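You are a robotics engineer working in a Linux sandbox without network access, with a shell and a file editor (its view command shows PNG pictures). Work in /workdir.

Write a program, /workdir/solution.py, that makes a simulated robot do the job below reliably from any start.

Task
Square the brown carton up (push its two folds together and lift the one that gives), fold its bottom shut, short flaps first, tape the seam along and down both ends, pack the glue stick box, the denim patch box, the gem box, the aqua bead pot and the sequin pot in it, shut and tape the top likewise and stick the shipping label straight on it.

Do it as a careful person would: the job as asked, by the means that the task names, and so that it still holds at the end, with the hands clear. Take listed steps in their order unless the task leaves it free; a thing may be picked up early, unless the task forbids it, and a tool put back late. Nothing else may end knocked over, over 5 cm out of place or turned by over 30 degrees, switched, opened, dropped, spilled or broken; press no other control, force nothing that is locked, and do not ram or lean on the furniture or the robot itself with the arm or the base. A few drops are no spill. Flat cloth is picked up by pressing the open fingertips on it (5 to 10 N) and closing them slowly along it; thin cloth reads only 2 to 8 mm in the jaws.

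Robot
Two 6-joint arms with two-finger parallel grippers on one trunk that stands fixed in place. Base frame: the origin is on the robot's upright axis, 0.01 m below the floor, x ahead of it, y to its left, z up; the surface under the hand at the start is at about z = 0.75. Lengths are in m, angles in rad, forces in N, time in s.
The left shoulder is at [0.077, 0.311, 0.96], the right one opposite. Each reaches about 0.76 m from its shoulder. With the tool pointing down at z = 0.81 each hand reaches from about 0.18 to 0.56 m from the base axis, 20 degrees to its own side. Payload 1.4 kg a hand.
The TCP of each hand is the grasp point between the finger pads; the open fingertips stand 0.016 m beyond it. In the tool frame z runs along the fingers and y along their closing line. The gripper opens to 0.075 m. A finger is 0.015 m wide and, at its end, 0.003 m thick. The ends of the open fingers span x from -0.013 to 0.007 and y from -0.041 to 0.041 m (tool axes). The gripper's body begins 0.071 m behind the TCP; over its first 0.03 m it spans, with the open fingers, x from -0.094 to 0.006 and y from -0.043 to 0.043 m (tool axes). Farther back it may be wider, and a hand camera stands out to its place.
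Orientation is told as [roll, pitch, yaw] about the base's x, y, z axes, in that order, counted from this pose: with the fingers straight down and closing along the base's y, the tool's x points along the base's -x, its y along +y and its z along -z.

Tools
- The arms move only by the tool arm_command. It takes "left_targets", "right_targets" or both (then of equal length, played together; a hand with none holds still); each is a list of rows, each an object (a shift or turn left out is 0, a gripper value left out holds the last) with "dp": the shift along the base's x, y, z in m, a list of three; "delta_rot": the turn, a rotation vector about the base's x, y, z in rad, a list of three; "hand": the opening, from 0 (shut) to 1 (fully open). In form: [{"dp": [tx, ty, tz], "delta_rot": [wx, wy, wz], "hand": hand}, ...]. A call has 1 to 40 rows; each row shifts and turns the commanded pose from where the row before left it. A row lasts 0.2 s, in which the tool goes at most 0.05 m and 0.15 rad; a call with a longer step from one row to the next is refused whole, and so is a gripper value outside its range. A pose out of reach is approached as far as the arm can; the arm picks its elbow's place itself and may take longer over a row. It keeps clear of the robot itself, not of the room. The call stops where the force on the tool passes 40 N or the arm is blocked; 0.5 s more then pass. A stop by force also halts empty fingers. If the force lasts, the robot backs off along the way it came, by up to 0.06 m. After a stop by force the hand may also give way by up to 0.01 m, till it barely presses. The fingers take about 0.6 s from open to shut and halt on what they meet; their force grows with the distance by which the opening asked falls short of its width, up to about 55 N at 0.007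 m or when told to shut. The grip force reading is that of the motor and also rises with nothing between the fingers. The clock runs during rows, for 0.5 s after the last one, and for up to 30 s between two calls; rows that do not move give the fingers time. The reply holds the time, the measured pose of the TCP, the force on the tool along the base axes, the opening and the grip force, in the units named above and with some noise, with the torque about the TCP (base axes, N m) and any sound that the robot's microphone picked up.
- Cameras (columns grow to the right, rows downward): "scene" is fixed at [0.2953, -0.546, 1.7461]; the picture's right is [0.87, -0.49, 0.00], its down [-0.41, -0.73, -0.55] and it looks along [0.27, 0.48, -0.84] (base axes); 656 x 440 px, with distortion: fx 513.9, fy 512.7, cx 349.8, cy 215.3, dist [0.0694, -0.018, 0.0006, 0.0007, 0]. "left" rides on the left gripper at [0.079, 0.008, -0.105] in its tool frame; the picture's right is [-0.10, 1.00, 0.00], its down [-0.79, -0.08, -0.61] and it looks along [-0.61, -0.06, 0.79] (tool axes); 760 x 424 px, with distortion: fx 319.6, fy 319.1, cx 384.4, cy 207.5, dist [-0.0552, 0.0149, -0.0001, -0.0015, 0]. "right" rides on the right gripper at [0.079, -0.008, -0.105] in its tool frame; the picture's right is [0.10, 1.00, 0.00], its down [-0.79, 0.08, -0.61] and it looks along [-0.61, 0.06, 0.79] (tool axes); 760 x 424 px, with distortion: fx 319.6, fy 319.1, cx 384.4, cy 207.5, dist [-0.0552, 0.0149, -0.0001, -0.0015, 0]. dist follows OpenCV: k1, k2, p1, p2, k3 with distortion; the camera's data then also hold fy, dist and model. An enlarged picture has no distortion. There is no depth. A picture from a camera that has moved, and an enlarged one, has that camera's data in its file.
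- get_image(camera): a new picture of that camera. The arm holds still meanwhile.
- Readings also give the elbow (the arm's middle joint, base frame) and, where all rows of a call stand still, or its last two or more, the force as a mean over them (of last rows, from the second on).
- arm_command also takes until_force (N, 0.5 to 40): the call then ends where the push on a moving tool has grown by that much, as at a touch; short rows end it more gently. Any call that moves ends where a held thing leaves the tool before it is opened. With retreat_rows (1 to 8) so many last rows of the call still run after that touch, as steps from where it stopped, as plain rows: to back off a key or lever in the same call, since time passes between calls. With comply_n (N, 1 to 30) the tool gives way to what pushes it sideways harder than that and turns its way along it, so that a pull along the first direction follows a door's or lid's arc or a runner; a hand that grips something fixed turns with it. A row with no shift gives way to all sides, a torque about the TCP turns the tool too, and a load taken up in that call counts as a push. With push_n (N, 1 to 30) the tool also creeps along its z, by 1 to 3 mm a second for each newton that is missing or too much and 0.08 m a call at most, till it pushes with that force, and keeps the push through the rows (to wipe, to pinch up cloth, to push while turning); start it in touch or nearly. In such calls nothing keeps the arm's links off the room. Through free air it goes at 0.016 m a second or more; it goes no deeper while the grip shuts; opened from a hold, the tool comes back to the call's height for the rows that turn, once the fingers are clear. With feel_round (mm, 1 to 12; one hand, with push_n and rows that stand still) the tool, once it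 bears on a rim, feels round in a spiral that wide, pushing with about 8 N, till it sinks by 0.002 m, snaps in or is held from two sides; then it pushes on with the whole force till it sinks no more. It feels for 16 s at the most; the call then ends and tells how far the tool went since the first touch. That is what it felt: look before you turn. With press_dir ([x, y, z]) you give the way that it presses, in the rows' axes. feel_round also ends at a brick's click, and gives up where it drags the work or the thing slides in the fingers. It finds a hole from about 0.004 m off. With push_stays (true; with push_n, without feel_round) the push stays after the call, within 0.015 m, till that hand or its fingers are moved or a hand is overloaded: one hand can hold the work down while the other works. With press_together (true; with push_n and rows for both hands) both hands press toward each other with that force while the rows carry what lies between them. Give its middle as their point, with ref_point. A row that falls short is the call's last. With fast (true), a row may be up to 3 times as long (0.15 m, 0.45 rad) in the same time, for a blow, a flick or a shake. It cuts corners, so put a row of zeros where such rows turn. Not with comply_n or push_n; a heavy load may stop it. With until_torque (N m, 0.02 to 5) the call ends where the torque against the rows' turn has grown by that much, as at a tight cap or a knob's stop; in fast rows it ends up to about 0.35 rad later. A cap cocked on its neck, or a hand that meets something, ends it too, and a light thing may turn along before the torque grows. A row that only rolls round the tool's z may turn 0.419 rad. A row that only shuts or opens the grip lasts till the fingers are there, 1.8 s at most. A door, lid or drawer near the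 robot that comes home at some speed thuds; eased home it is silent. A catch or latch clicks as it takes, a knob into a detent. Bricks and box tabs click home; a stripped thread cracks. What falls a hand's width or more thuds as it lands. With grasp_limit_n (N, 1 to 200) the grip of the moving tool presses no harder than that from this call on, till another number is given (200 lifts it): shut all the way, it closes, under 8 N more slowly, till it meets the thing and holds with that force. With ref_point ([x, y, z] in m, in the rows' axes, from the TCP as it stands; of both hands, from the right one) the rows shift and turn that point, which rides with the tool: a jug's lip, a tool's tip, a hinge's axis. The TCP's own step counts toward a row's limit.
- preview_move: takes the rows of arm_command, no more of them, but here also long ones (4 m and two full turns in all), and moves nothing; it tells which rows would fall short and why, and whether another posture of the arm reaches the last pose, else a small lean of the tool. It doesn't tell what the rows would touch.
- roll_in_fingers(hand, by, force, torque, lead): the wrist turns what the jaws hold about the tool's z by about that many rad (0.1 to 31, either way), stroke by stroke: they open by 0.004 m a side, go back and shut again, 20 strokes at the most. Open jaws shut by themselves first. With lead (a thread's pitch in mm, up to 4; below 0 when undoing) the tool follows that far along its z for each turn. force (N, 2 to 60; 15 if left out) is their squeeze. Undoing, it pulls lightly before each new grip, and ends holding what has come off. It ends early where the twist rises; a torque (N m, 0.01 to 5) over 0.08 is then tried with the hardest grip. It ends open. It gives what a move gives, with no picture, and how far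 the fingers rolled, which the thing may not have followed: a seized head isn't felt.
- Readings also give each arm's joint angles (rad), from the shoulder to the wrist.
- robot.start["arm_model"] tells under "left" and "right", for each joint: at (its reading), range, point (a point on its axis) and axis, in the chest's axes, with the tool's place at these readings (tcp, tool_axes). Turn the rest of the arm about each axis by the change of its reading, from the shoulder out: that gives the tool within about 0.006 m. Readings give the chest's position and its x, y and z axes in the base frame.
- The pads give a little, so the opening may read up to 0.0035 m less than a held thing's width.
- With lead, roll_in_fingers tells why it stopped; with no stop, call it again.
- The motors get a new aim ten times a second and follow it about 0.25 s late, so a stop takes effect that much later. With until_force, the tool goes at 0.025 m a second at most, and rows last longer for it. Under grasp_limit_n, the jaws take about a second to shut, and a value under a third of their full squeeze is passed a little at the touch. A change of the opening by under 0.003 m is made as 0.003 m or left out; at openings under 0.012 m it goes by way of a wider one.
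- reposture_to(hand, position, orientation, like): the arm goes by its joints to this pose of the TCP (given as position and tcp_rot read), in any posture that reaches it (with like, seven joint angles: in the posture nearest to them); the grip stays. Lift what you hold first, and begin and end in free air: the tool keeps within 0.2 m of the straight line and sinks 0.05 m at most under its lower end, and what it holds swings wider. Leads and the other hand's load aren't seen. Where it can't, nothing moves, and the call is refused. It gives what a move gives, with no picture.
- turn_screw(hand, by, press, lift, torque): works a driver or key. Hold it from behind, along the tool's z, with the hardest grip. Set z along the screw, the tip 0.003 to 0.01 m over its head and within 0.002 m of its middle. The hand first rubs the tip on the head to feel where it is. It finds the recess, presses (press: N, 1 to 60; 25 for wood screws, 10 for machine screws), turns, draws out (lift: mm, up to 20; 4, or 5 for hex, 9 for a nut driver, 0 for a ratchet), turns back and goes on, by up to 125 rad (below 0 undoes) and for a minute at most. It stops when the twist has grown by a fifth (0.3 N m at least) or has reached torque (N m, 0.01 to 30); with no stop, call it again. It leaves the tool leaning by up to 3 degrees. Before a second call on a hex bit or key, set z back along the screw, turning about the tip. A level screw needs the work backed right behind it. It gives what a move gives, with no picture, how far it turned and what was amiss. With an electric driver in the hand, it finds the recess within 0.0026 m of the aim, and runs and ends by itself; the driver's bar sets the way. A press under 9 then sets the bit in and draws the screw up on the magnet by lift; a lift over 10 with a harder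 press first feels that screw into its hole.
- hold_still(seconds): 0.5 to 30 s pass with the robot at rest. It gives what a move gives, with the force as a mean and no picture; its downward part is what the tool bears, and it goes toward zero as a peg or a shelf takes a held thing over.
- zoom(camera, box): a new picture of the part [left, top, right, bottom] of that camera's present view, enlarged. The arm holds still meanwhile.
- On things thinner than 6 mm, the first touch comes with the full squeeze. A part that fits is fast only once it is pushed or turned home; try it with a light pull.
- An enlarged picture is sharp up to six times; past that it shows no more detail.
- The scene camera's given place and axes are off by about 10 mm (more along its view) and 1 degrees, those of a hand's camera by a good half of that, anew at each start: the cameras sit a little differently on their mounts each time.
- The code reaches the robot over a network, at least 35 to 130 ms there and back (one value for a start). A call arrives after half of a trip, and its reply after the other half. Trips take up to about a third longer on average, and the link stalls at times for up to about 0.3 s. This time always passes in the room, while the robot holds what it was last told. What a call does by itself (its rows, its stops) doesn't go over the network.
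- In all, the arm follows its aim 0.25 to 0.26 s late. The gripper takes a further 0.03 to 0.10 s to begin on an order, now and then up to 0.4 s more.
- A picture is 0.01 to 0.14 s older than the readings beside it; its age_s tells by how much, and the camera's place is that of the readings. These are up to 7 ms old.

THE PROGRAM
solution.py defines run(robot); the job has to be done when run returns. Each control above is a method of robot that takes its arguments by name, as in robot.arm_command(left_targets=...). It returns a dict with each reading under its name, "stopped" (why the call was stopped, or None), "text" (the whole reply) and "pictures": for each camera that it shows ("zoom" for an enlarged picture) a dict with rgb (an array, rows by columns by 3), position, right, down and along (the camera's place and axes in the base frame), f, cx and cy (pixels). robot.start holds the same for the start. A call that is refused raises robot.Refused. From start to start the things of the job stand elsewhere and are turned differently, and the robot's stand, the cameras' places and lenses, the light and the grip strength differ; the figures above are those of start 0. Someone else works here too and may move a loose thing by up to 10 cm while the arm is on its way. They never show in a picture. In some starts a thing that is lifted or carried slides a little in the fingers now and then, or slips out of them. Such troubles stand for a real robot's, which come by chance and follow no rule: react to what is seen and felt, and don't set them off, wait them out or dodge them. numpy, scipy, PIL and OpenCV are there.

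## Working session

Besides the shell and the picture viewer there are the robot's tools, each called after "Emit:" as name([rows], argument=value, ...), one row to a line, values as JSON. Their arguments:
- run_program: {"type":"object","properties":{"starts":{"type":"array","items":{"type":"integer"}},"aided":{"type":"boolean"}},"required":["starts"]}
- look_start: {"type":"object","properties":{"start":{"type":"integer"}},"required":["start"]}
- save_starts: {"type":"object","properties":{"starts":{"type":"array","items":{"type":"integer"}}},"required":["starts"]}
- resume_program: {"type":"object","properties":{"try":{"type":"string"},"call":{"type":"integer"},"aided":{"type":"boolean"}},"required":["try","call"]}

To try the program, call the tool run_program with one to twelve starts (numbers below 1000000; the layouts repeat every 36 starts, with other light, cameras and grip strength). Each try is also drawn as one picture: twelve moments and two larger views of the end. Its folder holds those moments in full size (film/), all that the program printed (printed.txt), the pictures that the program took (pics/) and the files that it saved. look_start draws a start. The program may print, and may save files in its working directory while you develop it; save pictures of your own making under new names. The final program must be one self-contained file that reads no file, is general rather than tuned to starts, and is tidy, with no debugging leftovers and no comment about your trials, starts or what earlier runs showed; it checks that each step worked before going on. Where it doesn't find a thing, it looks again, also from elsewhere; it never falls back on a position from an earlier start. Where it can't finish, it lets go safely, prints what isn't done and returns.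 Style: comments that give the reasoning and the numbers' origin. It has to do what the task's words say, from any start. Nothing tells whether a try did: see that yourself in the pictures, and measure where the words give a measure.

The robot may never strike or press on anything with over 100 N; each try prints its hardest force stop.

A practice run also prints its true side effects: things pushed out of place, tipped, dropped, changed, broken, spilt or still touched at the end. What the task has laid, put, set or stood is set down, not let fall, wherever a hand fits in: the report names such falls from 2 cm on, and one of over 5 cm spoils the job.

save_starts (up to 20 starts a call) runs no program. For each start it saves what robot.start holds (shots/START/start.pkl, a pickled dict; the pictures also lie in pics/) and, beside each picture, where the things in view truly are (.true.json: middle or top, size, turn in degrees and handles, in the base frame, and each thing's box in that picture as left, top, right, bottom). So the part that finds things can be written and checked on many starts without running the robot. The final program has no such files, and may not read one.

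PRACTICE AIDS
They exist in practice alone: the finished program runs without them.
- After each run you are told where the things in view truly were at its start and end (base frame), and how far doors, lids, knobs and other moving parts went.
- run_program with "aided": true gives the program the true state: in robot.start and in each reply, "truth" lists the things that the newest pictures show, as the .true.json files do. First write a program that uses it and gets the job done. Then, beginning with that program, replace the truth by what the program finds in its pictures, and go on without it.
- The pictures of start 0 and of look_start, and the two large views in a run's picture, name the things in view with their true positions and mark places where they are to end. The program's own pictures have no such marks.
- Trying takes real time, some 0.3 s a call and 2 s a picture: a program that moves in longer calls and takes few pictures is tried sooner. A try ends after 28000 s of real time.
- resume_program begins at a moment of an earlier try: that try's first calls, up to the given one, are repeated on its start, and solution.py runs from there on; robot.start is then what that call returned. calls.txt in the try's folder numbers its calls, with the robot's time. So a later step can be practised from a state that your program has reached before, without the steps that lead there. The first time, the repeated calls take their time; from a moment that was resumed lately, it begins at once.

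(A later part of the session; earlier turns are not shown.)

```bash
cd /workdir; cat dev/k75_flaps.py dev/k80_tape.py
```

```text
# ----------------------------------------------------------------------------
# Folding the flaps
# ----------------------------------------------------------------------------
def plan_splay(bench):
    carton = bench.carton
    states = [carton] * 2 + [carton.changed(flaps={(TOP, SHORT_WALLS): angle * DEG}) for angle in (-18, -36, -54, -26, -26)]
    grips, cost = flap_grips(SHORT)
    off = vec(np.r_[0.04, np.zeros(len(states) - 2), 0.04], 0, 0)
    options = {side: (stacked([state.flap_frames()[TOP, wall] for state in states]) @ grips[:, None].shifted(off), cost)
               for side, wall in carton.left_to_right(SHORT_WALLS).items()}
    score, plan = bench.weigh(options, dict.fromkeys(SIDES, FLAP_OPENING), [state.boxes() for state in states])
    return score, (plan, states[-1])


def splay_flaps(bench):
    """Bend the short top flaps outward, each in one hand's jaws: the hand with its camera is nearly as long as the carton."""
    arms = bench.arms
    plan, splayed = approach(bench, CARTON, "bend the flaps out", lambda: [plan_splay(bench)], FLAP_OPENING)
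    grip_flaps(bench, plan)
    bench.carton = splayed
    arms.move({side: plan[side][2:-1] for side in SIDES}, speed=0.04)
    arms.stay(dict.fromkeys(SIDES, FLAP_OPENING), rows=1)
    arms.move(step_of(plan, -1), speed=0.1)
    find_carton(bench)


def two_tip_strokes(frames):
    """Ways for two open fingertips to follow a flap's outer face through its `frames`, and their costs."""
    first, last, twist, untwist, face = grid(np.arange(-60, 21, 10) * DEG, np.arange(0, 61, 10) * DEG,
                                             *[np.arange(-30, 31, 10) * DEG] * 2, (0, np.pi))
    share = np.linspace(0, 1, len(frames))
    lean, twist = [a[:, None] + (b - a)[:, None] * share for a, b in ((first, last), (twist, untwist))]
    tips = Pose(vec(0.069 - 0.03 * np.abs(twist), 0, -CARD / 2), rot(EZ, twist) @ rot(EY, lean) @ rot(EZ, face)[:, None])
    # Leaning more than 45 degrees away from the camera, the fingers would lie on their sloping edges.
    on_edge = excess(lean[:, -1] * np.cos(face), 35 * DEG, 10 * DEG)
    return frames @ tips @ Pose(-TIP), (1 - np.cos(lean) + 3 * twist**2).mean(-1) + on_edge


def one_tip_strokes(frames):
    """The same for shut fingertips, which may come from any side."""
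    follow = frames[-1].turn_to(frames) * vec(0, 0.3)[:, None, None, None]
    turned = (rot(follow) @ ATTITUDES[:, None]).reshape(-1, len(frames), 3, 3)
    strokes = Pose(frames @ (0.062, 0, -CARD / 2), turned) @ Pose(-TIP)
    return strokes, 1 - dot(turned[..., 2], frames.R[..., 2]).mean(-1)


# Folds of the short flaps: angle, strokes, opening and seconds of holding. An open tube would shear under
# single tips, so there two tips a side begin. To stay in, a flap has to be pushed far into the carton.
FIRST_FOLD = 75 * DEG, two_tip_strokes, 0.07, 0.5
DEEP_FOLD = 122 * DEG, one_tip_strokes, 0.0, 30


def plan_fold(bench, fold):
    angle, strokes, opening, _ = fold
    carton, end = bench.carton.sheared(np.pi / 2), bench.carton.up
    angles = np.linspace(carton.flaps[end, SHORT_WALLS], angle, 7)
    states = [carton.changed(flaps={(end, SHORT_WALLS): pair}) for pair in (angles[0] - 22 * DEG, *angles)]
    frames = {side: stacked([state.flap_frames()[end, wall] for state in states]) for side, wall in carton.left_to_right(SHORT_WALLS).items()}
    boxes = [state.boxes() for state in states[1:2] + states[1:]]
    score, plan = bench.weigh({side: strokes(frames[side]) for side in SIDES}, dict.fromkeys(SIDES, opening), boxes)
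    return score, (plan, frames, carton.changed(flaps={(end, SHORT_WALLS): 0.7 * angle}))


def fold_pair(bench, fold):
    """Fold both short flaps at once, so that the two pushes cancel and the carton stays where it is."""
    arms, (*_, opening, hold) = bench.arms, fold
    plan, frames, folded = approach(bench, CARTON, "fold the short flaps", lambda: [plan_fold(bench, fold)], opening)
    before, bench.carton = bench.carton, folded
    for k, force in enumerate((0, 2, 3, 4, 4.5, 5, 6), 1):  # a short flap's crease yields at 4.8 N
        arms.move(step_of(plan, k), speed=0.06, push={side: force * frames[side].R[k, :, 2] for side in SIDES})
    bench.wait(hold)
    arms.move({side: plan[side][-2:0:-1] for side in SIDES}, speed=0.1, push=dict.fromkeys(SIDES, ZERO))
    find_carton(bench, before)


def near_and_far(carton):
    return sorted(LONG_WALLS, key=lambda wall: -carton.walls().p[wall] @ carton.lid.R[:, 1])


def plan_tuck(bench):
    """The left jaws start the far long flap, while the right tip holds its short flap down: 10 degrees proud, it would jam."""
    end, wall, short = bench.carton.up, near_and_far(bench.carton)[1], bench.carton.left_to_right(SHORT_WALLS)[RIGHT]
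    carton = bench.carton.changed(flaps={(end, short): 95 * DEG})
    states = [carton] * 2 + [carton.changed(flaps={(end, wall): angle * DEG}) for angle in (18, 36)]
    grips, cost = flap_grips(LONG)
    off = vec(0.045, 0, 0, 0)
    folds = stacked([state.flap_frames()[end, wall] for state in states]) @ grips[:, None].shifted(vec(off, 0, 0))
    across, attitude = grid((-0.04, -0.025, 0.025, 0.04), range(len(ATTITUDES)))
    tips = carton.flap_frames()[end, short] @ vec(0.052, across[:, None], -CARD / 2 - off)
    holds = Pose(tips, ATTITUDES[attitude, None]) @ Pose(-TIP)
    score, plan = bench.weigh({LEFT: (folds, cost), RIGHT: (holds, 0.3 * tilt(ATTITUDES[attitude]) ** 2)},
                              {LEFT: 0.02, RIGHT: 0}, [state.boxes() for state in states])
    return score, (plan, states[-1])


def shut_flap(bench, wall, side):
    """Push a long flap shut and keep it pressed down. The other hand has hold of the carton and pushes back."""
    arms, carton, end, brace = bench.arms, bench.carton, bench.carton.up, OTHER[side]
    angles = np.linspace(carton.flaps[end, wall], 89 * DEG, 7)
    states = [carton.changed(flaps={(end, wall): angle}) for angle in np.r_[angles[0] - 25 * DEG, angles]]
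    frames = stacked([state.flap_frames()[end, wall] for state in states])
    plan = bench.choose("shut a long flap", {side: one_tip_strokes(frames)}, {side: 0}, [state.boxes() for state in states[1:2] + states[1:]])
    bench.travel(step_of(plan, 0), {side: 0})
    for k, force in enumerate((0, 6, 7, 7, 7, 7, 7), 1):  # a long flap's crease yields at 7 N
        push = force * frames.R[k, :, 2]
        arms.move(step_of(plan, k), speed=0.05, push={side: push, brace: (*-0.8 * push[:2], arms.push[brace][2])})
    arms.stay(push={side: -HOLD_FORCE * EZ}, rows=3)
    bench.carton = states[-1]


def fold_long_flaps(bench):
    arms, end = bench.arms, bench.carton.up
    plan, tucked = approach(bench, CARTON, "fold a long flap", lambda: [plan_tuck(bench)], {LEFT: FLAP_OPENING, RIGHT: 0})
    before, (near, far) = bench.carton, near_and_far(bench.carton)
    arms.move({RIGHT: plan[RIGHT][1]}, speed=0.05, push={RIGHT: -1.5 * EZ})
    grip_flaps(bench, {LEFT: plan[LEFT]})
    arms.move({LEFT: plan[LEFT][2:]}, speed=0.04, push={LEFT: -3 * EZ})
    arms.move({RIGHT: plan[RIGHT][0]}, speed=0.1, push={RIGHT: ZERO})
    bench.carton = tucked
    shut_flap(bench, near, RIGHT)
    arms.move({LEFT: plan[LEFT][2]}, speed=0.05, push={LEFT: ZERO})
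    arms.stay({LEFT: FLAP_OPENING}, rows=1)
    arms.move({LEFT: plan[LEFT][2].shifted(0.04 * EZ)}, speed=0.1)
    bench.carton = bench.carton.changed(flaps={(end, far): 16 * DEG})
    shut_flap(bench, far, LEFT)
    bench.wait(20)
    bench.carton = before.changed(flaps={(end, LONG_WALLS): 53 * DEG})
    arms.move({side: arms.aim[side].shifted(0.065 * EZ - 0.03 * before.walls().R[wall, :, 2])
               for side, wall in zip(SIDES, (far, near))}, speed=0.06, push=dict.fromkeys(SIDES, ZERO))
    find_carton(bench, before)


# ----------------------------------------------------------------------------
# The tape gun
# ----------------------------------------------------------------------------
HANDLE_WIDTH, HANDLE_OPENING = 0.022, 0.05
# For taping the hand has to hold the gun the other way round than it can take it from where it lies.
CARRY_GRIPS = Pose((-0.09, -0.027, 0.024), down(0, np.arange(-10, 31, 5) * DEG))
TAPING_GRIP = Pose((-0.08, -0.027, 0.024), down(np.pi, 0))


def take_gun(bench, grips, *destinations):
    def plans():
        strokes = stacked([bench.places[GUN] @ grips @ Pose(-0.06 * EZ)] + [place @ grips for place in (bench.places[GUN], *destinations)], 1)
        score, plan = bench.without(GUN).weigh({RIGHT: (strokes, tilt(grips.R) ** 2)}, {RIGHT: HANDLE_OPENING}, alone=True)
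        return [(score, (plan,))]

    plan, = approach(bench, GUN, "take the tape gun", plans, HANDLE_OPENING)
    bench.take(RIGHT, GUN, plan[RIGHT][1], HANDLE_WIDTH, 200)
    check_gun_in_hand(bench)


def check_gun_in_hand(bench):
    """See how the gun sits. The pads fix it across the handle, but it may slide and swing between them."""
    bench.check_hold(RIGHT)
    (_, pose, origin), (parts, inside, outside, _) = bench.held[RIGHT], LOOKS[GUN]
    views, hand = bench.views(RIGHT), bench.arms.pose(RIGHT)
    x, quality = fit_outline(views, lambda x: hand @ nudge(x) @ pose @ parts, (0.01, 0.002, 0.006, 0.02, 0.1, 0.02), inside, outside, reaches=(40, 20, 10, 5, 5))
    if quality > GOOD_FIT:
        bench.note_hold(RIGHT, GUN, nudge(x) @ pose, origin)


def park_gun(bench):
    """Lay the gun crosswise at the right, out of the way and where the hand can take it either way round."""
    x, y, yaw = grid(np.arange(0.3, 0.53, 0.02), np.arange(-0.6, -0.35, 0.02), np.arange(-180, 180, 10) * DEG)
    places = planar(x, y, bench.table, yaw) @ Pose(-TAPING_GRIP.p * (1, 1, 0))
    points, others = places[:, None] @ GUN_SHAPE.balls()[:, :3], bench.without(GUN)
    cost = (((x - 0.39) / 0.1) ** 2 + excess(points[..., 1].max(-1), -0.45, 0.08) + crowding(others, points, 0.06)
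            + excess(bench.carton.boxes().distance(points).min(-1), 0.1, -0.04) + footing(bench, places @ GUN_CENTRE + 0.03 * EX))
    grips = stacked([TAPING_GRIP, *CARRY_GRIPS[2::5]])
    plan = others.choose("park the tape gun", {RIGHT: (places[:, None] @ grips, cost)}, {RIGHT: HANDLE_OPENING})
    place = plan[RIGHT][0] @ TAPING_GRIP.inv()
    take_gun(bench, CARRY_GRIPS, place)
    if bench.gun_home is None:
        bench.gun_home = bench.held[RIGHT][2]
    bench.set_down(RIGHT, place)


def return_gun(bench):
    home = bench.gun_home
    take_gun(bench, CARRY_GRIPS, home)
    bench.set_down(RIGHT, home)
    has_moved(bench, GUN, [RIGHT])
    require((home.gap(bench.places[GUN]) < (0.02, 0.15)).all(), "the tape gun is not back in its place")


def gun_on_lid(x, z, lean):
    return Pose(vec(x, 0, z), rot(-EY, lean) @ axes(EY, -EZ)) @ Pose(-ROLLER)


# The roller's way in the lid's frame: x, z, lean of the gun in degrees, and push along x and z.
END = LONG / 2 + CARD + ROLLER_RADIUS
ROLL_FORCE, HOLD_FORCE = 5.0, 12.0
UP_FIRST_END = [(-END - 0.035, -0.048, 40, 0, 0), (-END - 0.004, -0.05, 40, 0, 0), (-END, -0.052, 40, ROLL_FORCE, 0),
                (-END, -0.006, 40, ROLL_FORCE, 0), (-END, -0.006, 40, 0, 0), (-END + 0.002, 0.014, 25, 0, 0)]
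FIRST_HALF = [(-0.116, 0.014, 10, 0, 0), (-0.114, 0.0125, 10, 0, -ROLL_FORCE), (-0.015, 0.0125, 10, 0, -ROLL_FORCE)]
SECOND_HALF = [(0.05, 0.0125, 10, 0, -ROLL_FORCE), (0.118, 0.0125, 0, 0, -ROLL_FORCE), (0.118, 0.0125, 0, 0, 0)]
DOWN_LAST_END = [(END + 0.006, 0.016, -30, 0, 0), (END + 0.008, -0.012, -54, 0, 0), (END, -0.012, -54, 0, 0),
                 (END, -0.012, -54, -ROLL_FORCE, 0), (END, -0.062, -54, -ROLL_FORCE, 0)]
CUT = [(END, -0.07, -50, -2, 0), (END + 0.006, -0.07, -22, -2, 0)]
CLEAR = [(END + 0.03, -0.06, -22, 0, 0), (END + 0.03, 0.045, -12, 0, 0), (0.0, 0.05, 15, 0, 0)]


def gun_stroke(bench, way):
    x, z, lean = np.transpose(way)[:3]
    return bench.carton.lid @ gun_on_lid(x, z, lean * DEG) @ bench.held[RIGHT][1].inv()


def roll_tape(bench, way):
    for pose, (*_, along, up) in zip(gun_stroke(bench, way), way):
        bench.arms.move({RIGHT: pose}, speed=0.025 if along or up else 0.05, push={RIGHT: bench.carton.lid.R @ (along, 0, up)})
        bench.check_hold(RIGHT)


def plan_beside_gun(bench, way, holds, cost, opening):
    """The best of the left hand's `holds` on the lid (poses of its fingertips) while the gun goes its `way`."""
    gun = gun_stroke(bench, way[:1] + way)
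    strokes = bench.carton.lid @ holds[:, None].shifted(vec(0, 0, np.r_[0.05, np.zeros(len(way))])) @ Pose(-TIP)
    return bench.weigh({RIGHT: (gun[None], 0), LEFT: (strokes, cost)}, {LEFT: opening, RIGHT: HANDLE_WIDTH})


def plan_straddle(bench):
    lean, twist, face = grid(np.arange(0, 60, 5) * DEG, np.arange(-20, 21, 10) * DEG, (0, np.pi))
    holds = Pose((0.06, 0, 0), rot(EZ, twist) @ rot(EY, lean) @ rot(EZ, face) @ TOOL_DOWN)
    return plan_beside_gun(bench, FIRST_HALF, holds, (lean - 0.5) ** 2 + twist**2, FULL_OPENING)


def plan_pin(bench):
    x, attitude = grid((0.0, 0.05, 0.08, 0.105), range(len(ATTITUDES)))
    holds = Pose(vec(x, -0.066, 0), ATTITUDES[attitude])
    return plan_beside_gun(bench, SECOND_HALF[-1:] + DOWN_LAST_END[::2] + CUT[1:] + CLEAR[:2], holds, 0.5 * tilt(holds.R) ** 2, 0)


def as_taping(bench):
    """The bench as it will be, with the flaps down and the gun in the hand."""
    held = {RIGHT: (GUN, TAPING_GRIP.inv(), None), **bench.held}
    return bench.without(GUN).supposing(carton=bench.carton.changed(flaps={bench.carton.up: np.pi / 2}), held=held,
                                        load={LEFT: NO_BALLS, RIGHT: GUN_SHAPE.at(held[RIGHT][1]).balls()})


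def rate_taping(bench):
    bench = as_taping(bench)
    first_end = bench.weigh({RIGHT: (gun_stroke(bench, UP_FIRST_END)[None], 0)}, {RIGHT: HANDLE_WIDTH}, alone=True)
    return first_end[0] + plan_straddle(bench)[0] + plan_pin(bench)[0]


def tape_seam(bench):
    """Up the right end, along the seam and down the left end, while the left hand holds the flaps down and steadies the carton."""
    arms = bench.arms
    take_gun(bench, TAPING_GRIP[None])

    def plans():
        (score, hold), (more, pin) = plan_straddle(as_taping(bench)), plan_pin(as_taping(bench))
        return [(score + more, ({RIGHT: gun_stroke(bench, UP_FIRST_END), LEFT: hold[LEFT].shifted(0.02 * EZ)}, hold[LEFT], pin[LEFT]))]

    _, hold, pin = approach(bench, CARTON, "tape the seam", plans, {LEFT: FULL_OPENING})
    check_gun_in_hand(bench)
    ajar, shut = bench.carton, as_taping(bench).carton
    arms.move({LEFT: hold[1]}, speed=0.05, push={LEFT: -HOLD_FORCE * EZ})
    bench.carton = shut
    roll_tape(bench, UP_FIRST_END + FIRST_HALF)
    arms.stay(push={LEFT: ZERO}, rows=2)
    arms.move({LEFT: hold[0]})
    bench.rest(LEFT)
    roll_tape(bench, SECOND_HALF)
    bench.travel({LEFT: pin[0]}, {LEFT: 0})
    arms.move({LEFT: pin[1]}, speed=0.05)
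    arms.stay(push={LEFT: -HOLD_FORCE * EZ})
    roll_tape(bench, DOWN_LAST_END + CUT + CLEAR[:2])
    arms.stay(push={LEFT: ZERO}, rows=2)
    arms.move({LEFT: pin[0]})
    bench.rest(LEFT)
    roll_tape(bench, CLEAR[2:])
    bench.set_down(RIGHT, bench.held[RIGHT][2])
    find_carton(bench, ajar)


def tape_holds(bench):
    """Whether the flaps are down and the tape shows along the seam and down both ends."""
    lid = bench.carton.lid
    views = bench.look(lid.p - 0.02 * EZ, {LEFT: lid.R @ (1, 0.2, 0.7), RIGHT: lid.R @ (-1, 0.2, 0.7)}, 0.33)
    return (bench.carton.flaps[bench.carton.up] == np.pi / 2).all()
```

```bash
cd /workdir; cat dev/k85_pack.py dev/k90_label.py dev/k95_main.py; cat dev/stubs.py
```

```text
# ----------------------------------------------------------------------------
# Packing
# ----------------------------------------------------------------------------
ITEM_GRIP = 12.0
# Two rows along the carton. The fingers' roots leave no room to set anything nearer to a long wall.
SLOTS = {"aqua bead pot": (-0.087, -0.034), "gem box": (-0.074, 0.036), "sequin pot": (-0.03, -0.034),
         "glue stick box": (0.03, 0.037), "denim patch box": (0.056, -0.033)}


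def carton_floor(bench):
    return Pose(vec(*bench.carton.lid.p[:2], bench.table + 2 * CARD), bench.carton.lid.R)


def plan_packing(bench, name):
    (long, wide, high), (x, y), floor = ITEM_SIZES[name], SLOTS[name], carton_floor(bench)
    turn, lean, roll, along, inward = grid(np.arange(0, 360, 20 if long == wide else 180) * DEG, np.arange(-20, 41, 5) * DEG, np.arange(-18, 19, 6) * DEG,
                                           np.unique(np.linspace(-1, 1, 7) * (long / 2 - 0.014) * (long > wide)), vec(3, 8, 13) * DEG)
    grip = Pose(vec(along, 0, max(0.02, high - 0.012)), down(0, lean))

    def rolled(angle, opening):
        """The jaws may close at a slant, since the thing rights itself; the lower fingertip has to stay over the ground."""
        return grip.turned(angle[:, None] * EX).shifted(np.outer(np.maximum(TIP[2] + 0.002 + opening / 2 * np.abs(angle) - grip.p[:, 2], 0), EZ))

    pick = bench.places[name] @ planar(0, 0, 0, turn) @ rolled(roll, FULL_OPENING)
    put = floor @ planar(x, y, 0, np.pi) @ rolled(-np.sign(y) * inward, wide)
    # On the way in, hand and camera keep to the middle; up there the arm reaches only with a leaning hand.
    aside = 0.6 * unit(floor.inv() @ ARM_ROOT[LEFT])[1]
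    entry = [floor @ Pose(vec(-0.09 * np.sin(a), -0.07 * b, z), down(np.pi, a, b))
             for a, b, z in ((np.maximum(lean, 0.65), aside, 0.215), (np.maximum(lean, 0.3), 0.6 * aside, 0.11))]
    strokes = stacked([pick.shifted(0.05 * EZ), pick, *entry, put.shifted(0.04 * EZ), put], 1)
    cost = (roll / 0.2) ** 2 + (along / 0.06) ** 2 + lean**2 + (inward / 0.25) ** 2
    score, plan = bench.weigh({LEFT: (strokes, cost)}, {LEFT: wide - 0.01}, touched=(CARTON, name, BOARD), alone=True)
    return score, (plan,)


def draw_nearer(bench, name):
    """Drag a thing that is too far to grip toward the left arm, with a fingertip pressed on it."""
    def plans():
        place, (long, wide, high) = bench.places[name], ITEM_SIZES[name]
        toward = unit((ARM_ROOT[LEFT] - place.p) * (1, 1, 0))
        tips = place @ vec(0, 0, high) + np.outer((0, 0, 0.07, 0.07), toward) + np.outer((0.04, 0, 0, 0.04), EZ)
        score, plan = bench.weigh({LEFT: (Pose(tips, ATTITUDES[:, None]) @ Pose(-TIP), tilt(ATTITUDES) ** 2)}, {LEFT: 0}, touched=(name, BOARD), alone=True)
        return [(score, (plan,))]

    stroke = approach(bench, name, f"reach the {name}", plans, 0)[0][LEFT]
    bench.arms.settle(LEFT)
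    bench.arms.move({LEFT: stroke[1]}, speed=0.04, push={LEFT: -3 * EZ})
    bench.arms.move({LEFT: stroke[2]}, speed=0.04)
    bench.arms.move({LEFT: stroke[3]}, speed=0.06, push={LEFT: ZERO})
    find(bench, name, stroke[2].p)


def pack_item(bench, name):
    arms, wide = bench.arms, ITEM_SIZES[name][1]
    stroke = approach(bench, name, f"pack the {name}", lambda: [plan_packing(bench, name)], min(wide + 0.026, FULL_OPENING))[0][LEFT]
    bench.take(LEFT, name, stroke[1], wide - 0.001, ITEM_GRIP)
    bench.travel({LEFT: stroke[2]})
    arms.move({LEFT: stroke[3:5]}, speed=0.06)
    arms.settle(LEFT, tolerance=0.003, tries=2)
    arms.move({LEFT: stroke[5]}, speed=0.04)
    bench.check_hold(LEFT)
    arms.stay({LEFT: wide + 0.008}, rows=1)
    bench.packed.append(bench.forget_hold(LEFT))
    arms.move({LEFT: stroke[4:1:-1]}, speed=0.08)
    find_carton(bench)


def rate_packing(bench):
    """How well the things would go in, if they lay within easy reach."""
    handy = planar(0.42, 0.38, bench.table + 0.05, np.pi / 2)
    return plan_splay(bench)[0] + sum(plan_packing(bench.supposing(places={name: handy}), name)[0] for name in SLOTS) / 2


def pack(bench):
    if not bench.packed:
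        bring_carton(bench, TOP, rate_packing, lambda x, y, yaw: ((x - 0.42) / 0.05) ** 2 + (y / 0.08) ** 2 + ((yaw - 40) / 30) ** 2)
    if bench.carton.flaps[TOP, SHORT_WALLS].max() > -12 * DEG:
        splay_flaps(bench)
    for _ in range(len(SLOTS) + 3):
        scores = {name: plan_packing(bench, name)[0] for name in SLOTS if name in bench.places}
        if not scores:
            break
        name = min(scores, key=scores.get)
        if scores[name] > 8 and length((bench.places[name].p - ARM_ROOT[LEFT])[:2]) > 0.5:
            draw_nearer(bench, name)
        else:
            pack_item(bench, name)
    bench.look(carton_floor(bench).p, {RIGHT: EZ}, 0.36)
    require(len(bench.packed) == len(SLOTS), "not all things are in the carton")


# ----------------------------------------------------------------------------
# The label
# ----------------------------------------------------------------------------
LABEL_OPENING, LABEL_GRIP, LABEL_PRESS = 0.025, 25.0, 6.0
LABEL_BITE = 0.014  # so far the jaws reach over the 0.024 that stand out from the feeder
LABEL_HANG = LABEL_LONG - LABEL_BITE
# The label droops from the jaws. It lands on its far edge, and the jaws come down round that edge by these angles.
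LAYING = vec(45, 32, 20, 10, 4) * DEG


def laying_stroke(goal, tips):
    """The fingertips' poses `tips` on the label, led to where the label lies at `goal`, and then drawn off it."""
    arc = vec(LABEL_HANG * (1 - 0.99 * np.cos(LAYING)), 0, 0.99 * LABEL_HANG * np.sin(LAYING))
    off = np.r_[np.zeros(len(arc)), 1][:, None] * (0.008 * EZ - 0.03 * tips.R[..., None, :, 2])
    return goal @ Pose(tips.p[..., None, :] + np.vstack([arc, arc[-1]]) + off, (rot(EY, 20 * DEG) @ tips.R)[..., None, :, :]) @ Pose(-TIP)


def plan_label(bench):
    """The best scored plan for laying the label lengthwise on a long flap, clear of the seam."""
    goals = [bench.carton.lid @ planar(0, y, 0, turn) for y in (-0.044, 0.044) for turn in (0, np.pi)]
    return min((plan_laying(bench, goal) for goal in goals), key=lambda scored: scored[0])


def plan_laying(bench, goal):
    slant, face = grid(np.arange(-50, 51, 5) * DEG, (-1, 1))
    tips = Pose(vec(LABEL_BITE - LABEL_LONG / 2, -0.022 * np.sin(slant), 0), rot(EZ, slant) @ axes(EX, face[:, None] * EY))
    pitched = Pose(tips.p, rot(EY, 15 * DEG) @ tips.R)[:, None].shifted([(-0.04, 0, 0.004), ZERO, (-0.015, 0, 0.075)])
    taking, laying = bench.places[FEEDER] @ LABEL_ON_FEEDER @ pitched @ Pose(-TIP), laying_stroke(goal, tips)
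    strokes = Pose(np.hstack([taking.p, laying.p]), np.hstack([taking.R, laying.R]))
    score, plan = bench.weigh({RIGHT: (strokes, 2 * slant**2)}, {RIGHT: 0.012}, touched=(CARTON, FEEDER), alone=True)
    return score, (plan, goal)


def take_label(bench):
    """Pinch the label off its feeder. Returns the stroke that lays it on the carton, and its place there."""
    arms = bench.arms
    label = bench.places[FEEDER] @ LABEL_ON_FEEDER
    views = sum((bench.look(label.p, {RIGHT: label.R @ eye}, 0.24) for eye in ((-0.7, 0.7, 1), (-0.7, -0.7, 1), (-1, 0, 0.5))), [])
    place, quality = fit_place(views, LOOKS[FEEDER][0], bench.places[FEEDER], *LOOKS[FEEDER][1:3], height=0.004)
    if quality < GOOD_FIT:
        find(bench, FEEDER, label.p)
        raise Failed("the label was not where it had been seen")
    bench.places[FEEDER] = place
    plan, goal = bench.decide("stick the label on", [plan_label(bench)])
    stroke = plan[RIGHT]
    bench.travel({RIGHT: stroke[0]}, {RIGHT: LABEL_OPENING})
    arms.move({RIGHT: stroke[0].toward(stroke[1], 0.5)}, speed=0.04)
    arms.settle(RIGHT)
    arms.move({RIGHT: stroke[1]}, speed=0.03)
    arms.settle(RIGHT, tries=2)
    arms.stay({RIGHT: 0}, rows=1, grasp_limit_n=LABEL_GRIP)
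    slipped = stroke[1].inv() @ arms.pose(RIGHT)
    arms.move({RIGHT: stroke[2]}, speed=0.04)
    hanging = Boxes.spanning((-0.04, 0.05, -0.035, 0.035, -0.004, 0.004)).at(Pose(R=rot(EY, 25 * DEG)).shifted(-0.02 * EZ))
    bench.load[RIGHT] = hanging.at(stroke[1].inv() @ place @ LABEL_ON_FEEDER).balls()
    return stroke[3:] @ Pose(slipped.p * (1, 0, 1)), goal


def plan_dabs(bench, spots, opening):
    """Left-hand poses over and on each of the spots in turn."""
    tips = np.repeat(spots, 2, 0) + np.resize([0.012 * EZ, ZERO], (2 * len(spots), 3))
    cost = tilt(ATTITUDES) ** 2 + (opening > 0) * 100 * (ATTITUDES[:, 2, 1] ** 2 + (ATTITUDES[..., 1] @ bench.carton.lid.R[:, 0]) ** 2)
    return bench.choose("press the label on", {LEFT: (Pose(tips, ATTITUDES[:, None]) @ Pose(-TIP), cost)}, {LEFT: opening})[LEFT]


def dab(bench, stroke):
    """Press spot by spot, since rubbing would drag the carton along. The last press stays."""
    for k in range(0, len(stroke), 2):
        bench.arms.move({LEFT: stroke[max(k - 2, 0):k + 1:2]}, speed=0.06, push={LEFT: ZERO})
        bench.arms.move({LEFT: stroke[k + 1]}, speed=0.02, push={LEFT: -LABEL_PRESS * EZ})


def stick_label(bench):
    arms, (x0, y0, _) = bench.arms, bench.carton.middle.p
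    if plan_label(bench)[0] > 3:
        bring_carton(bench, None, lambda there: plan_label(there)[0], lambda x, y, yaw: ((x - x0) / 0.08) ** 2 + ((y - y0) / 0.08) ** 2 + ((yaw - 35) / 30) ** 2)
    bench.rest(LEFT)
    stroke, goal = take_label(bench)
    bench.travel({RIGHT: stroke[0]})
    arms.settle(RIGHT)
    bench.look(goal.p + 0.04 * EZ, {LEFT: goal.R @ (0.6, 0, 1)}, 0.26)
    arms.move({RIGHT: stroke[1:-1]}, speed=0.03)
    bench.load[RIGHT] = NO_BALLS
    hold = plan_dabs(bench, goal @ vec((0.042, 0.018, -0.006), 0, 0), 0)
    bench.travel({LEFT: hold[0].shifted(0.03 * EZ)}, {LEFT: 0})
    dab(bench, hold)
    # The glue clings to the lower finger, which is drawn out from under the label while that is held.
    arms.move({RIGHT: stroke[-2].shifted(0.004 * EZ)}, {RIGHT: 0.012}, speed=0.01)
    arms.move({RIGHT: stroke[-1]}, speed=0.02)
    arms.move({LEFT: hold[-2].shifted(0.03 * EZ)}, speed=0.06, push={LEFT: ZERO})
    bench.rest(RIGHT)
    for opening in (0.016, 0.054):
        dabs = plan_dabs(bench, goal @ vec(np.linspace(0.046, -0.046, 5), 0, 0), opening)
        bench.travel({LEFT: dabs[0].shifted(0.02 * EZ)}, {LEFT: opening})
        dab(bench, dabs)
        arms.move({LEFT: dabs[-2].shifted(0.02 * EZ)}, speed=0.06, push={LEFT: ZERO})
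    find_carton(bench)


# ----------------------------------------------------------------------------
# The job
# ----------------------------------------------------------------------------
def bring_to_taping(bench, end):
    """The left hand fits beside the gun only with the seam at a slant, which grows with the carton's place to the left."""
    bring_carton(bench, end, lambda there: rate_taping(there) + plan_tuck(there.supposing(carton=there.carton.changed(flaps={(end, SHORT_WALLS): 1.5})))[0],
                 lambda x, y, yaw: ((x - 0.46) / 0.03) ** 2 + ((y + 0.02) / 0.06) ** 2 + ((yaw - 42 - 110 * y) / 7) ** 2)


def fold_short_flaps(bench, end):
    if end == TOP:
        bring_to_taping(bench, TOP)
    elif bench.carton.flaps[BOTTOM, SHORT_WALLS].min() < 30 * DEG:
        bring_carton(bench, BOTTOM, lambda there: plan_fold(there, FIRST_FOLD)[0], lambda x, y, yaw: ((x - 0.44) / 0.04) ** 2 + (y / 0.06) ** 2 + (yaw / 12) ** 2)
        fold_pair(bench, FIRST_FOLD)
        require(bench.carton.flaps[BOTTOM, SHORT_WALLS].min() > 30 * DEG, "a short flap stayed up")
    fold_pair(bench, DEEP_FOLD)
    require(bench.carton.flaps[end, SHORT_WALLS].min() > 70 * DEG, "a short flap sprang back")


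def shut_long_flaps(bench, end):
    bring_to_taping(bench, end)
    fold_long_flaps(bench)
    require(bench.carton.flaps[end, LONG_WALLS].min() > 40 * DEG, "a long flap stayed up")


def tape(bench):
    tape_seam(bench)
    require(tape_holds(bench), "the tape does not hold all along")


JOB = [("finding the things", survey), ("laying the tape gun ready", park_gun), ("squaring the carton up", square_up),
       ("folding the short bottom flaps", lambda bench: fold_short_flaps(bench, BOTTOM)),
       ("folding the long bottom flaps", lambda bench: shut_long_flaps(bench, BOTTOM)),
       ("taping the bottom", tape), ("turning the carton over", roll_over), ("packing", pack),
       ("folding the short top flaps", lambda bench: fold_short_flaps(bench, TOP)),
       ("folding the long top flaps", lambda bench: shut_long_flaps(bench, TOP)),
       ("taping the top", tape), ("sticking the label on", stick_label)]
TIDYING = "putting the tape gun back", return_gun
TRIES = 3


def back_off(bench):
    """Stop pushing, put back what is held, let go and bring both hands to rest, as far as that goes."""
    arms = bench.arms
    for side in SIDES:
        arms.stay(push={side: ZERO}, rows=2)
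        arms.anchor(side)
    for side in sorted(SIDES, key=lambda side: side in bench.held):
        try:
            if side not in bench.held:
                arms.stay({side: min(arms.opening(side) + 0.012, FULL_OPENING)}, rows=1)
            bench.withdraw(side)
            if side in bench.held:
                bench.set_down(side, bench.held[side][2])
            bench.rest(side)
        except (Failed, bench.robot.Refused) as trouble:
            print(f"While backing off: {trouble}.")


def look_again(bench):
    """After a mishap, see how the carton stands and where anything that was lost has got to."""
    find_carton(bench)
    for name in SHAPES:
        if name not in (*bench.places, *bench.packed):
            find(bench, name, bench.lost_at)


def attempt(bench, what, step):
    for again in range(TRIES):
        try:
            if again and step is not survey:
                look_again(bench)
            step(bench)
            return True
        except (Failed, bench.robot.Refused) as trouble:
            print(f"While {what}: {trouble}.")
            back_off(bench)
    return False


def run(robot):
    bench = Bench(robot)
    left_over = list(itertools.dropwhile(lambda step: attempt(bench, *step), JOB))
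    if bench.gun_home is not None and not attempt(bench, *TIDYING):
        left_over.append(TIDYING)
    back_off(bench)
    print("Not done: " + ", ".join(what for what, _ in left_over) + "." if left_over else "The carton is packed, taped and labelled.")
```

```bash
cd /workdir; cat dev/k10_base.py | sed -n 1,229p; ls dev; cat dev/stubs.py; cat dev/sim.py
```

```text
import copy
import itertools

import cv2
import numpy as np
from scipy import ndimage, sparse
from scipy.optimize import least_squares
from scipy.sparse.csgraph import connected_components
from scipy.sparse.linalg import spsolve
from scipy.spatial.transform import Rotation

# ----------------------------------------------------------------------------
# Geometry helpers (they all take stacks of vectors and poses as well)
# ----------------------------------------------------------------------------
EX, EY, EZ = np.eye(3)
ZERO = np.zeros(3)
DEG = np.pi / 180
SIDES = LEFT, RIGHT = "left", "right"
OTHER = {LEFT: RIGHT, RIGHT: LEFT}
TOOL_DOWN = np.diag([-1.0, 1.0, -1.0])  # tool axes at roll = pitch = yaw = 0


class Failed(Exception):
    """A step did not work and could not be put right."""


def require(condition, trouble):
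    if not condition:
        raise Failed(trouble)


def vec(*parts):
    return np.stack(np.broadcast_arrays(*parts), -1).astype(float)


def dot(a, b):
    return np.sum(np.multiply(a, b), -1)


def length(v):
    return np.sqrt(dot(v, v))


def unit(v):
    return np.asarray(v, float) / np.maximum(length(v), 1e-12)[..., None]


def apply(matrix, v):
    return np.einsum("...ij,...j->...i", matrix, np.asarray(v, float))


def transposed(matrix):
    return np.swapaxes(matrix, -1, -2)


def skew(v):
    return np.cross(np.eye(3), np.asarray(v, float)[..., None, :])


def rot(axis, angle=1.0):
    w = np.asarray(axis, float) * np.asarray(angle, float)[..., None]
    a, K = length(w)[..., None, None], skew(w)
    return np.eye(3) + np.sinc(a / np.pi) * K + 0.5 * np.sinc(a / (2 * np.pi)) ** 2 * (K @ K)


def rotvec(matrix):
    return Rotation.from_matrix(matrix.reshape(-1, 3, 3)).as_rotvec().reshape(matrix.shape[:-1])


def wrap(angle, period=2 * np.pi):
    return (angle + period / 2) % period - period / 2


def excess(value, limit, scale):
    """A cost that is 0 up to the limit and reaches 1 a `scale` beyond it (below it, if that is negative)."""
    return np.maximum((value - limit) / scale, 0) ** 3


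def grid(*axes):
    return [a.ravel() for a in np.meshgrid(*axes, indexing="ij")]


class Pose:
    """A rigid frame, or a stack of them: origin p and axes R (columns)."""

    def __init__(self, p=ZERO, R=np.eye(3)):
        p, R = np.asarray(p, float), np.asarray(R, float)
        self.shape = np.broadcast_shapes(p.shape[:-1], R.shape[:-2])
        self.p, self.R = np.broadcast_to(p, self.shape + (3,)), np.broadcast_to(R, self.shape + (3, 3))

    def __matmul__(self, other):
        if isinstance(other, Pose):
            return Pose(self @ other.p, self.R @ other.R)
        return self.p + apply(self.R, other)

    def __getitem__(self, index):
        return Pose(self.p[index], self.R[index])

    def __len__(self):
        return self.shape[0]

    def inv(self):
        return Pose(-apply(transposed(self.R), self.p), transposed(self.R))

    def shifted(self, d):
        return Pose(self.p + d, self.R)

    def turned(self, w, about=None):
        about = self.p if about is None else np.asarray(about, float)
        return Pose(about + apply(rot(w), self.p - about), rot(w) @ self.R)

    def turn_to(self, other):
        return rotvec(other.R @ transposed(self.R))

    def toward(self, other, share):
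        share = np.asarray(share, float)[..., None]
        return Pose(self.p + share * (other.p - self.p), rot(share * self.turn_to(other)) @ self.R)

    def gap(self, other):
        return vec(length(other.p - self.p), length(self.turn_to(other)))

    @property
    def yaw(self):
        return np.arctan2(self.R[..., 1, 0], self.R[..., 0, 0])


def stacked(poses, axis=0):
    return Pose(*[np.stack(np.broadcast_arrays(*parts), axis) for parts in zip(*[(pose.p, pose.R) for pose in poses])])


def planar(x, y, z, yaw):
    return Pose(vec(x, y, z), rot(EZ, yaw))


def nudge(change):
    """The pose that six numbers stand for: a shift and a rotation vector."""
    return Pose(change[..., :3], rot(change[..., 3:6]))


def axes(z, x):
    """Right-handed axes from their z and roughly their x. For a tool: the fingers and the camera's side."""
    z = unit(z)
    x = unit(x - z * dot(x, z)[..., None])
    return vec(x, np.cross(z, x), z)


def down(yaw=0.0, lean=0.0, roll=0.0):
    """Fingers down, their tips swung by `lean` away from the camera and by `roll` to the left."""
    return rot(EZ, yaw) @ rot(EX, roll) @ rot(-EY, lean) @ TOOL_DOWN


# ----------------------------------------------------------------------------
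# Arm kinematics (lengths and ranges are those of robot.start["arm_model"])
# ----------------------------------------------------------------------------
ARM_ROOT = {LEFT: vec(0.06, 0.3, 0.96), RIGHT: vec(0.06, -0.3, 0.96)}
# How far each base truly stands from there, and each joint from its reading; calibrate() measures both.
ROOT_SHIFT, JOINT_ZERO = dict.fromkeys(SIDES, ZERO), dict.fromkeys(SIDES, np.zeros(6))
MIRROR = {LEFT: -1.0, RIGHT: 1.0}
SHOULDER_OUT, FOREARM_KINK = 0.02, 0.2402
LINKS = UPPER_ARM, FOREARM, WRIST_LINK = vec(0.264, 0.2522, 0.074)
WRIST_TO_TCP = vec(0.044, 0.0, 0.1663)  # tool axes, from where the last two joint axes cross
JOINT_LOW = vec(-2.583, -1.536, 0.035, -1.536, 0.035, -2.059)
JOINT_HIGH = vec(3.019, 2.059, 3.054, 1.536, 3.107, 2.059)


def arm_posture(side, pose):
    """Joint angles for a TCP pose, and the margin to the nearest limit (rad)."""
    root, mirror = ARM_ROOT[side] + ROOT_SHIFT[side], MIRROR[side]
    wrist = pose @ -WRIST_TO_TCP - root
    out = unit(wrist * (1, 1, 0))
    fingers = pose.R[..., 2]
    pitch = np.arctan2(dot(fingers, out), fingers[..., 2]) % (2 * np.pi)
    sin, cos = np.sin(pitch)[..., None], np.cos(pitch)[..., None]
    normal = sin * EZ - cos * out
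    swing = np.arcsin(np.clip(dot(fingers, np.cross(EZ, out)), -1, 1))
    roll = np.arctan2(-dot(pose.R[..., 1], normal), -dot(pose.R[..., 0], normal))
    span = wrist - WRIST_LINK * (sin * out + cos * EZ) - SHOULDER_OUT * out
    cos_bend = (dot(span, span) - UPPER_ARM**2 - FOREARM**2) / (2 * UPPER_ARM * FOREARM)
    bend = np.arccos(np.clip(cos_bend, -1, 1))
    upper = (np.arctan2(dot(span, out), span[..., 2])
             - np.arctan2(FOREARM * np.sin(bend), UPPER_ARM + FOREARM * np.cos(bend)))
    q = vec(mirror * np.arctan2(out[..., 1], out[..., 0]), upper, bend + FOREARM_KINK,
            pitch - upper - bend - FOREARM_KINK, np.pi / 2 - mirror * swing, -mirror * roll)
    # A nearly straight elbow counts as a limit too: there the arm can neither yield nor go on.
    stretch = bend - 0.2 - 3 * np.maximum(cos_bend - 1, 0)
    return q, np.minimum(np.minimum(q - JOINT_LOW, JOINT_HIGH - q).min(-1), stretch)


def link_pitches(q):
    """How far upper arm, forearm and wrist link lean from the vertical."""
    return np.cumsum(q[..., 1:4], -1) - (0, FOREARM_KINK, 0)


def link_frames(side, q):
    """Frames at the starts of the three links (z along each), and the TCP's."""
    heading, pitches = rot(EZ, MIRROR[side] * q[..., 0]), link_pitches(q)
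    frames, at = [], ARM_ROOT[side] + ROOT_SHIFT[side] + SHOULDER_OUT * heading[..., 0]
    for i, link in enumerate(LINKS):
        frames.append(Pose(at, heading @ rot(EY, pitches[..., i])))
        at = frames[-1] @ (link * EZ)
    R = frames[-1].R @ rot(EX, MIRROR[side] * (q[..., 4] - np.pi / 2)) @ rot(EZ, MIRROR[side] * q[..., 5])
    return frames + [Pose(at + apply(R, WRIST_TO_TCP), R)]


def tool_pose(side, q):
    return link_frames(side, np.asarray(q))[-1]


def jacobian(side, q):
    """TCP shift (rows 0-2) and turn (rows 3-5) per radian of each joint."""
    here, nudged = tool_pose(side, q), tool_pose(side, q + 1e-5 * np.eye(6))
    return np.hstack([nudged.p - here.p, here.turn_to(nudged)]).T / 1e-5


def margin(side, pose):
    return arm_posture(side, pose)[1]


def weight_torque(side, q):
    """What the arm's own weight does to each joint: about 8 N of hand, and 4, 7 and 11 N more up the arm."""
    hand = tool_pose(side, q).R @ vec(-0.035, 0, -0.115)
    torque = jacobian(side, q).T @ np.r_[-8 * EZ, np.cross(hand, -8 * EZ)]
    torque[1:4] += np.cumsum((np.sin(link_pitches(q)) * (5.8, 2.75, 0.24))[::-1])[::-1]
    return torque


def read_pose(reply, side):
    turn = Rotation.from_euler("xyz", reply[side + "_tcp_rot"]).as_matrix()
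    return Pose(reply[side + "_position"] + ROOT_SHIFT[side], turn @ TOOL_DOWN)
B
F
J
L
P
S
a.py
build.py
cal
devlib.py
dry.py
e1.py
ed.py
job.py
k10_base.py
k20_arms.py
k30_plan.py
k40_things.py
k45_calib.py
k50_bench.py
k60_eyes.py
k65_find.py
k70_carton.py
k75_flaps.py
k80_tape.py
k85_pack.py
k90_label.py
k95_main.py
m.png
mont.py
names.py
off.py
old
set.py
sim.py
stubs.py
util.py
vw.py
# kinematic dry run of the whole job over layouts: sim.py first,last layouts...
exec(open('/workdir/dev/vw.py').read())
import traceback
class KinArms(Arms):
    def __init__(s):
        s.aim=dict(REST); s.width=dict.fromkeys(SIDES,0.); s.push={k:np.zeros(6) for k in SIDES}; s.point={}; s.burden={}; s.t=0; s.worst=9; s.reply={}
    def play(s,paths,widths=None,push=None,**o):
        s.width.update(widths or {})
        for k,p in paths.items(): s.aim[k]=p[len(p)-1]; s.worst=min(s.worst,min(margin(k,x) for x in p))
        s.t+=0.6+0.2*max(map(len,paths.values()))
    def pose(s,k): return s.aim[k]
    def opening(s,k): return max(s.width[k],0.016)
    def force(s,k): return ZERO
class KinBench(Bench):
    def __init__(s): pass
    def wait(s,t): s.arms.t+=t
    def views(s,*k): s.arms.t+=2*len(k); return []
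    def decide(s,what,plans):
        sc=min(p[0] for p in plans)
        if not what.startswith('look') or sc>6: OUT.append(f"{'-'.join(w[:5] for w in what.split() if w not in('the','a','carton'))}:{sc:.1f}"+'!'*int(sc>4))
        return Bench.decide(s,what,plans)
def require(c,t):
    if ('room' in t or 'brought' in t) and not c: raise Failed(t)
def find_carton(b,*a): return []
def has_moved(*a): return False
def find(b,name,near): b.places[name]=Pose(vec(*(b.arms.aim[LEFT]@TIP)[:2],b.places[name].p[2]),b.places[name].R)
def check_gun_in_hand(b): pass
def fit_place(v,parts,near,*a,**k): return near,1
def fit_outline(v,m,spread,*a,**k): return np.zeros(len(spread)),1
exec(open('/workdir/dev/stubs.py').read())
def kin(s):
    b=KinBench(); vars(b).update(vars(layout(0))); vars(b).update(vars(layout(s))); b.arms=KinArms(); b.held={}; b.gun_home=None; b.packed=[]; b.mount_errors=dict.fromkeys(SIDES,Pose())
    if GUN not in b.places: c=b.carton.pose.p; b.places[GUN]=planar(c[0]+0.04,c[1]-0.41,b.table,0)
    return b
if __name__=='__main__':
  a,z=map(int,sys.argv[1].split(','))
  for s in map(int,sys.argv[2:]):
    b=kin(s); OUT=[]; t=time.time()
    try:
        for k,(what,step) in list(enumerate(JOB+[TIDYING]))[1:z+1]:
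            if k==a: OUT=[]
            step(b); m=b.carton.middle.p
            OUT.append(f'({m[0]:.2f},{m[1]:.2f},{b.carton.lid.yaw/DEG-90:.0f})'*(k in(3,4,7,9))+f'm{b.arms.worst:.2f}!'*int(b.arms.worst<0.02)+'|'); b.arms.worst=9
    except Failed as e: OUT.append(f'FAILED {e}')
    print(s,' '.join(OUT),f'T{b.arms.t:.0f} cpu{time.time()-t:.0f}',flush=True)
```

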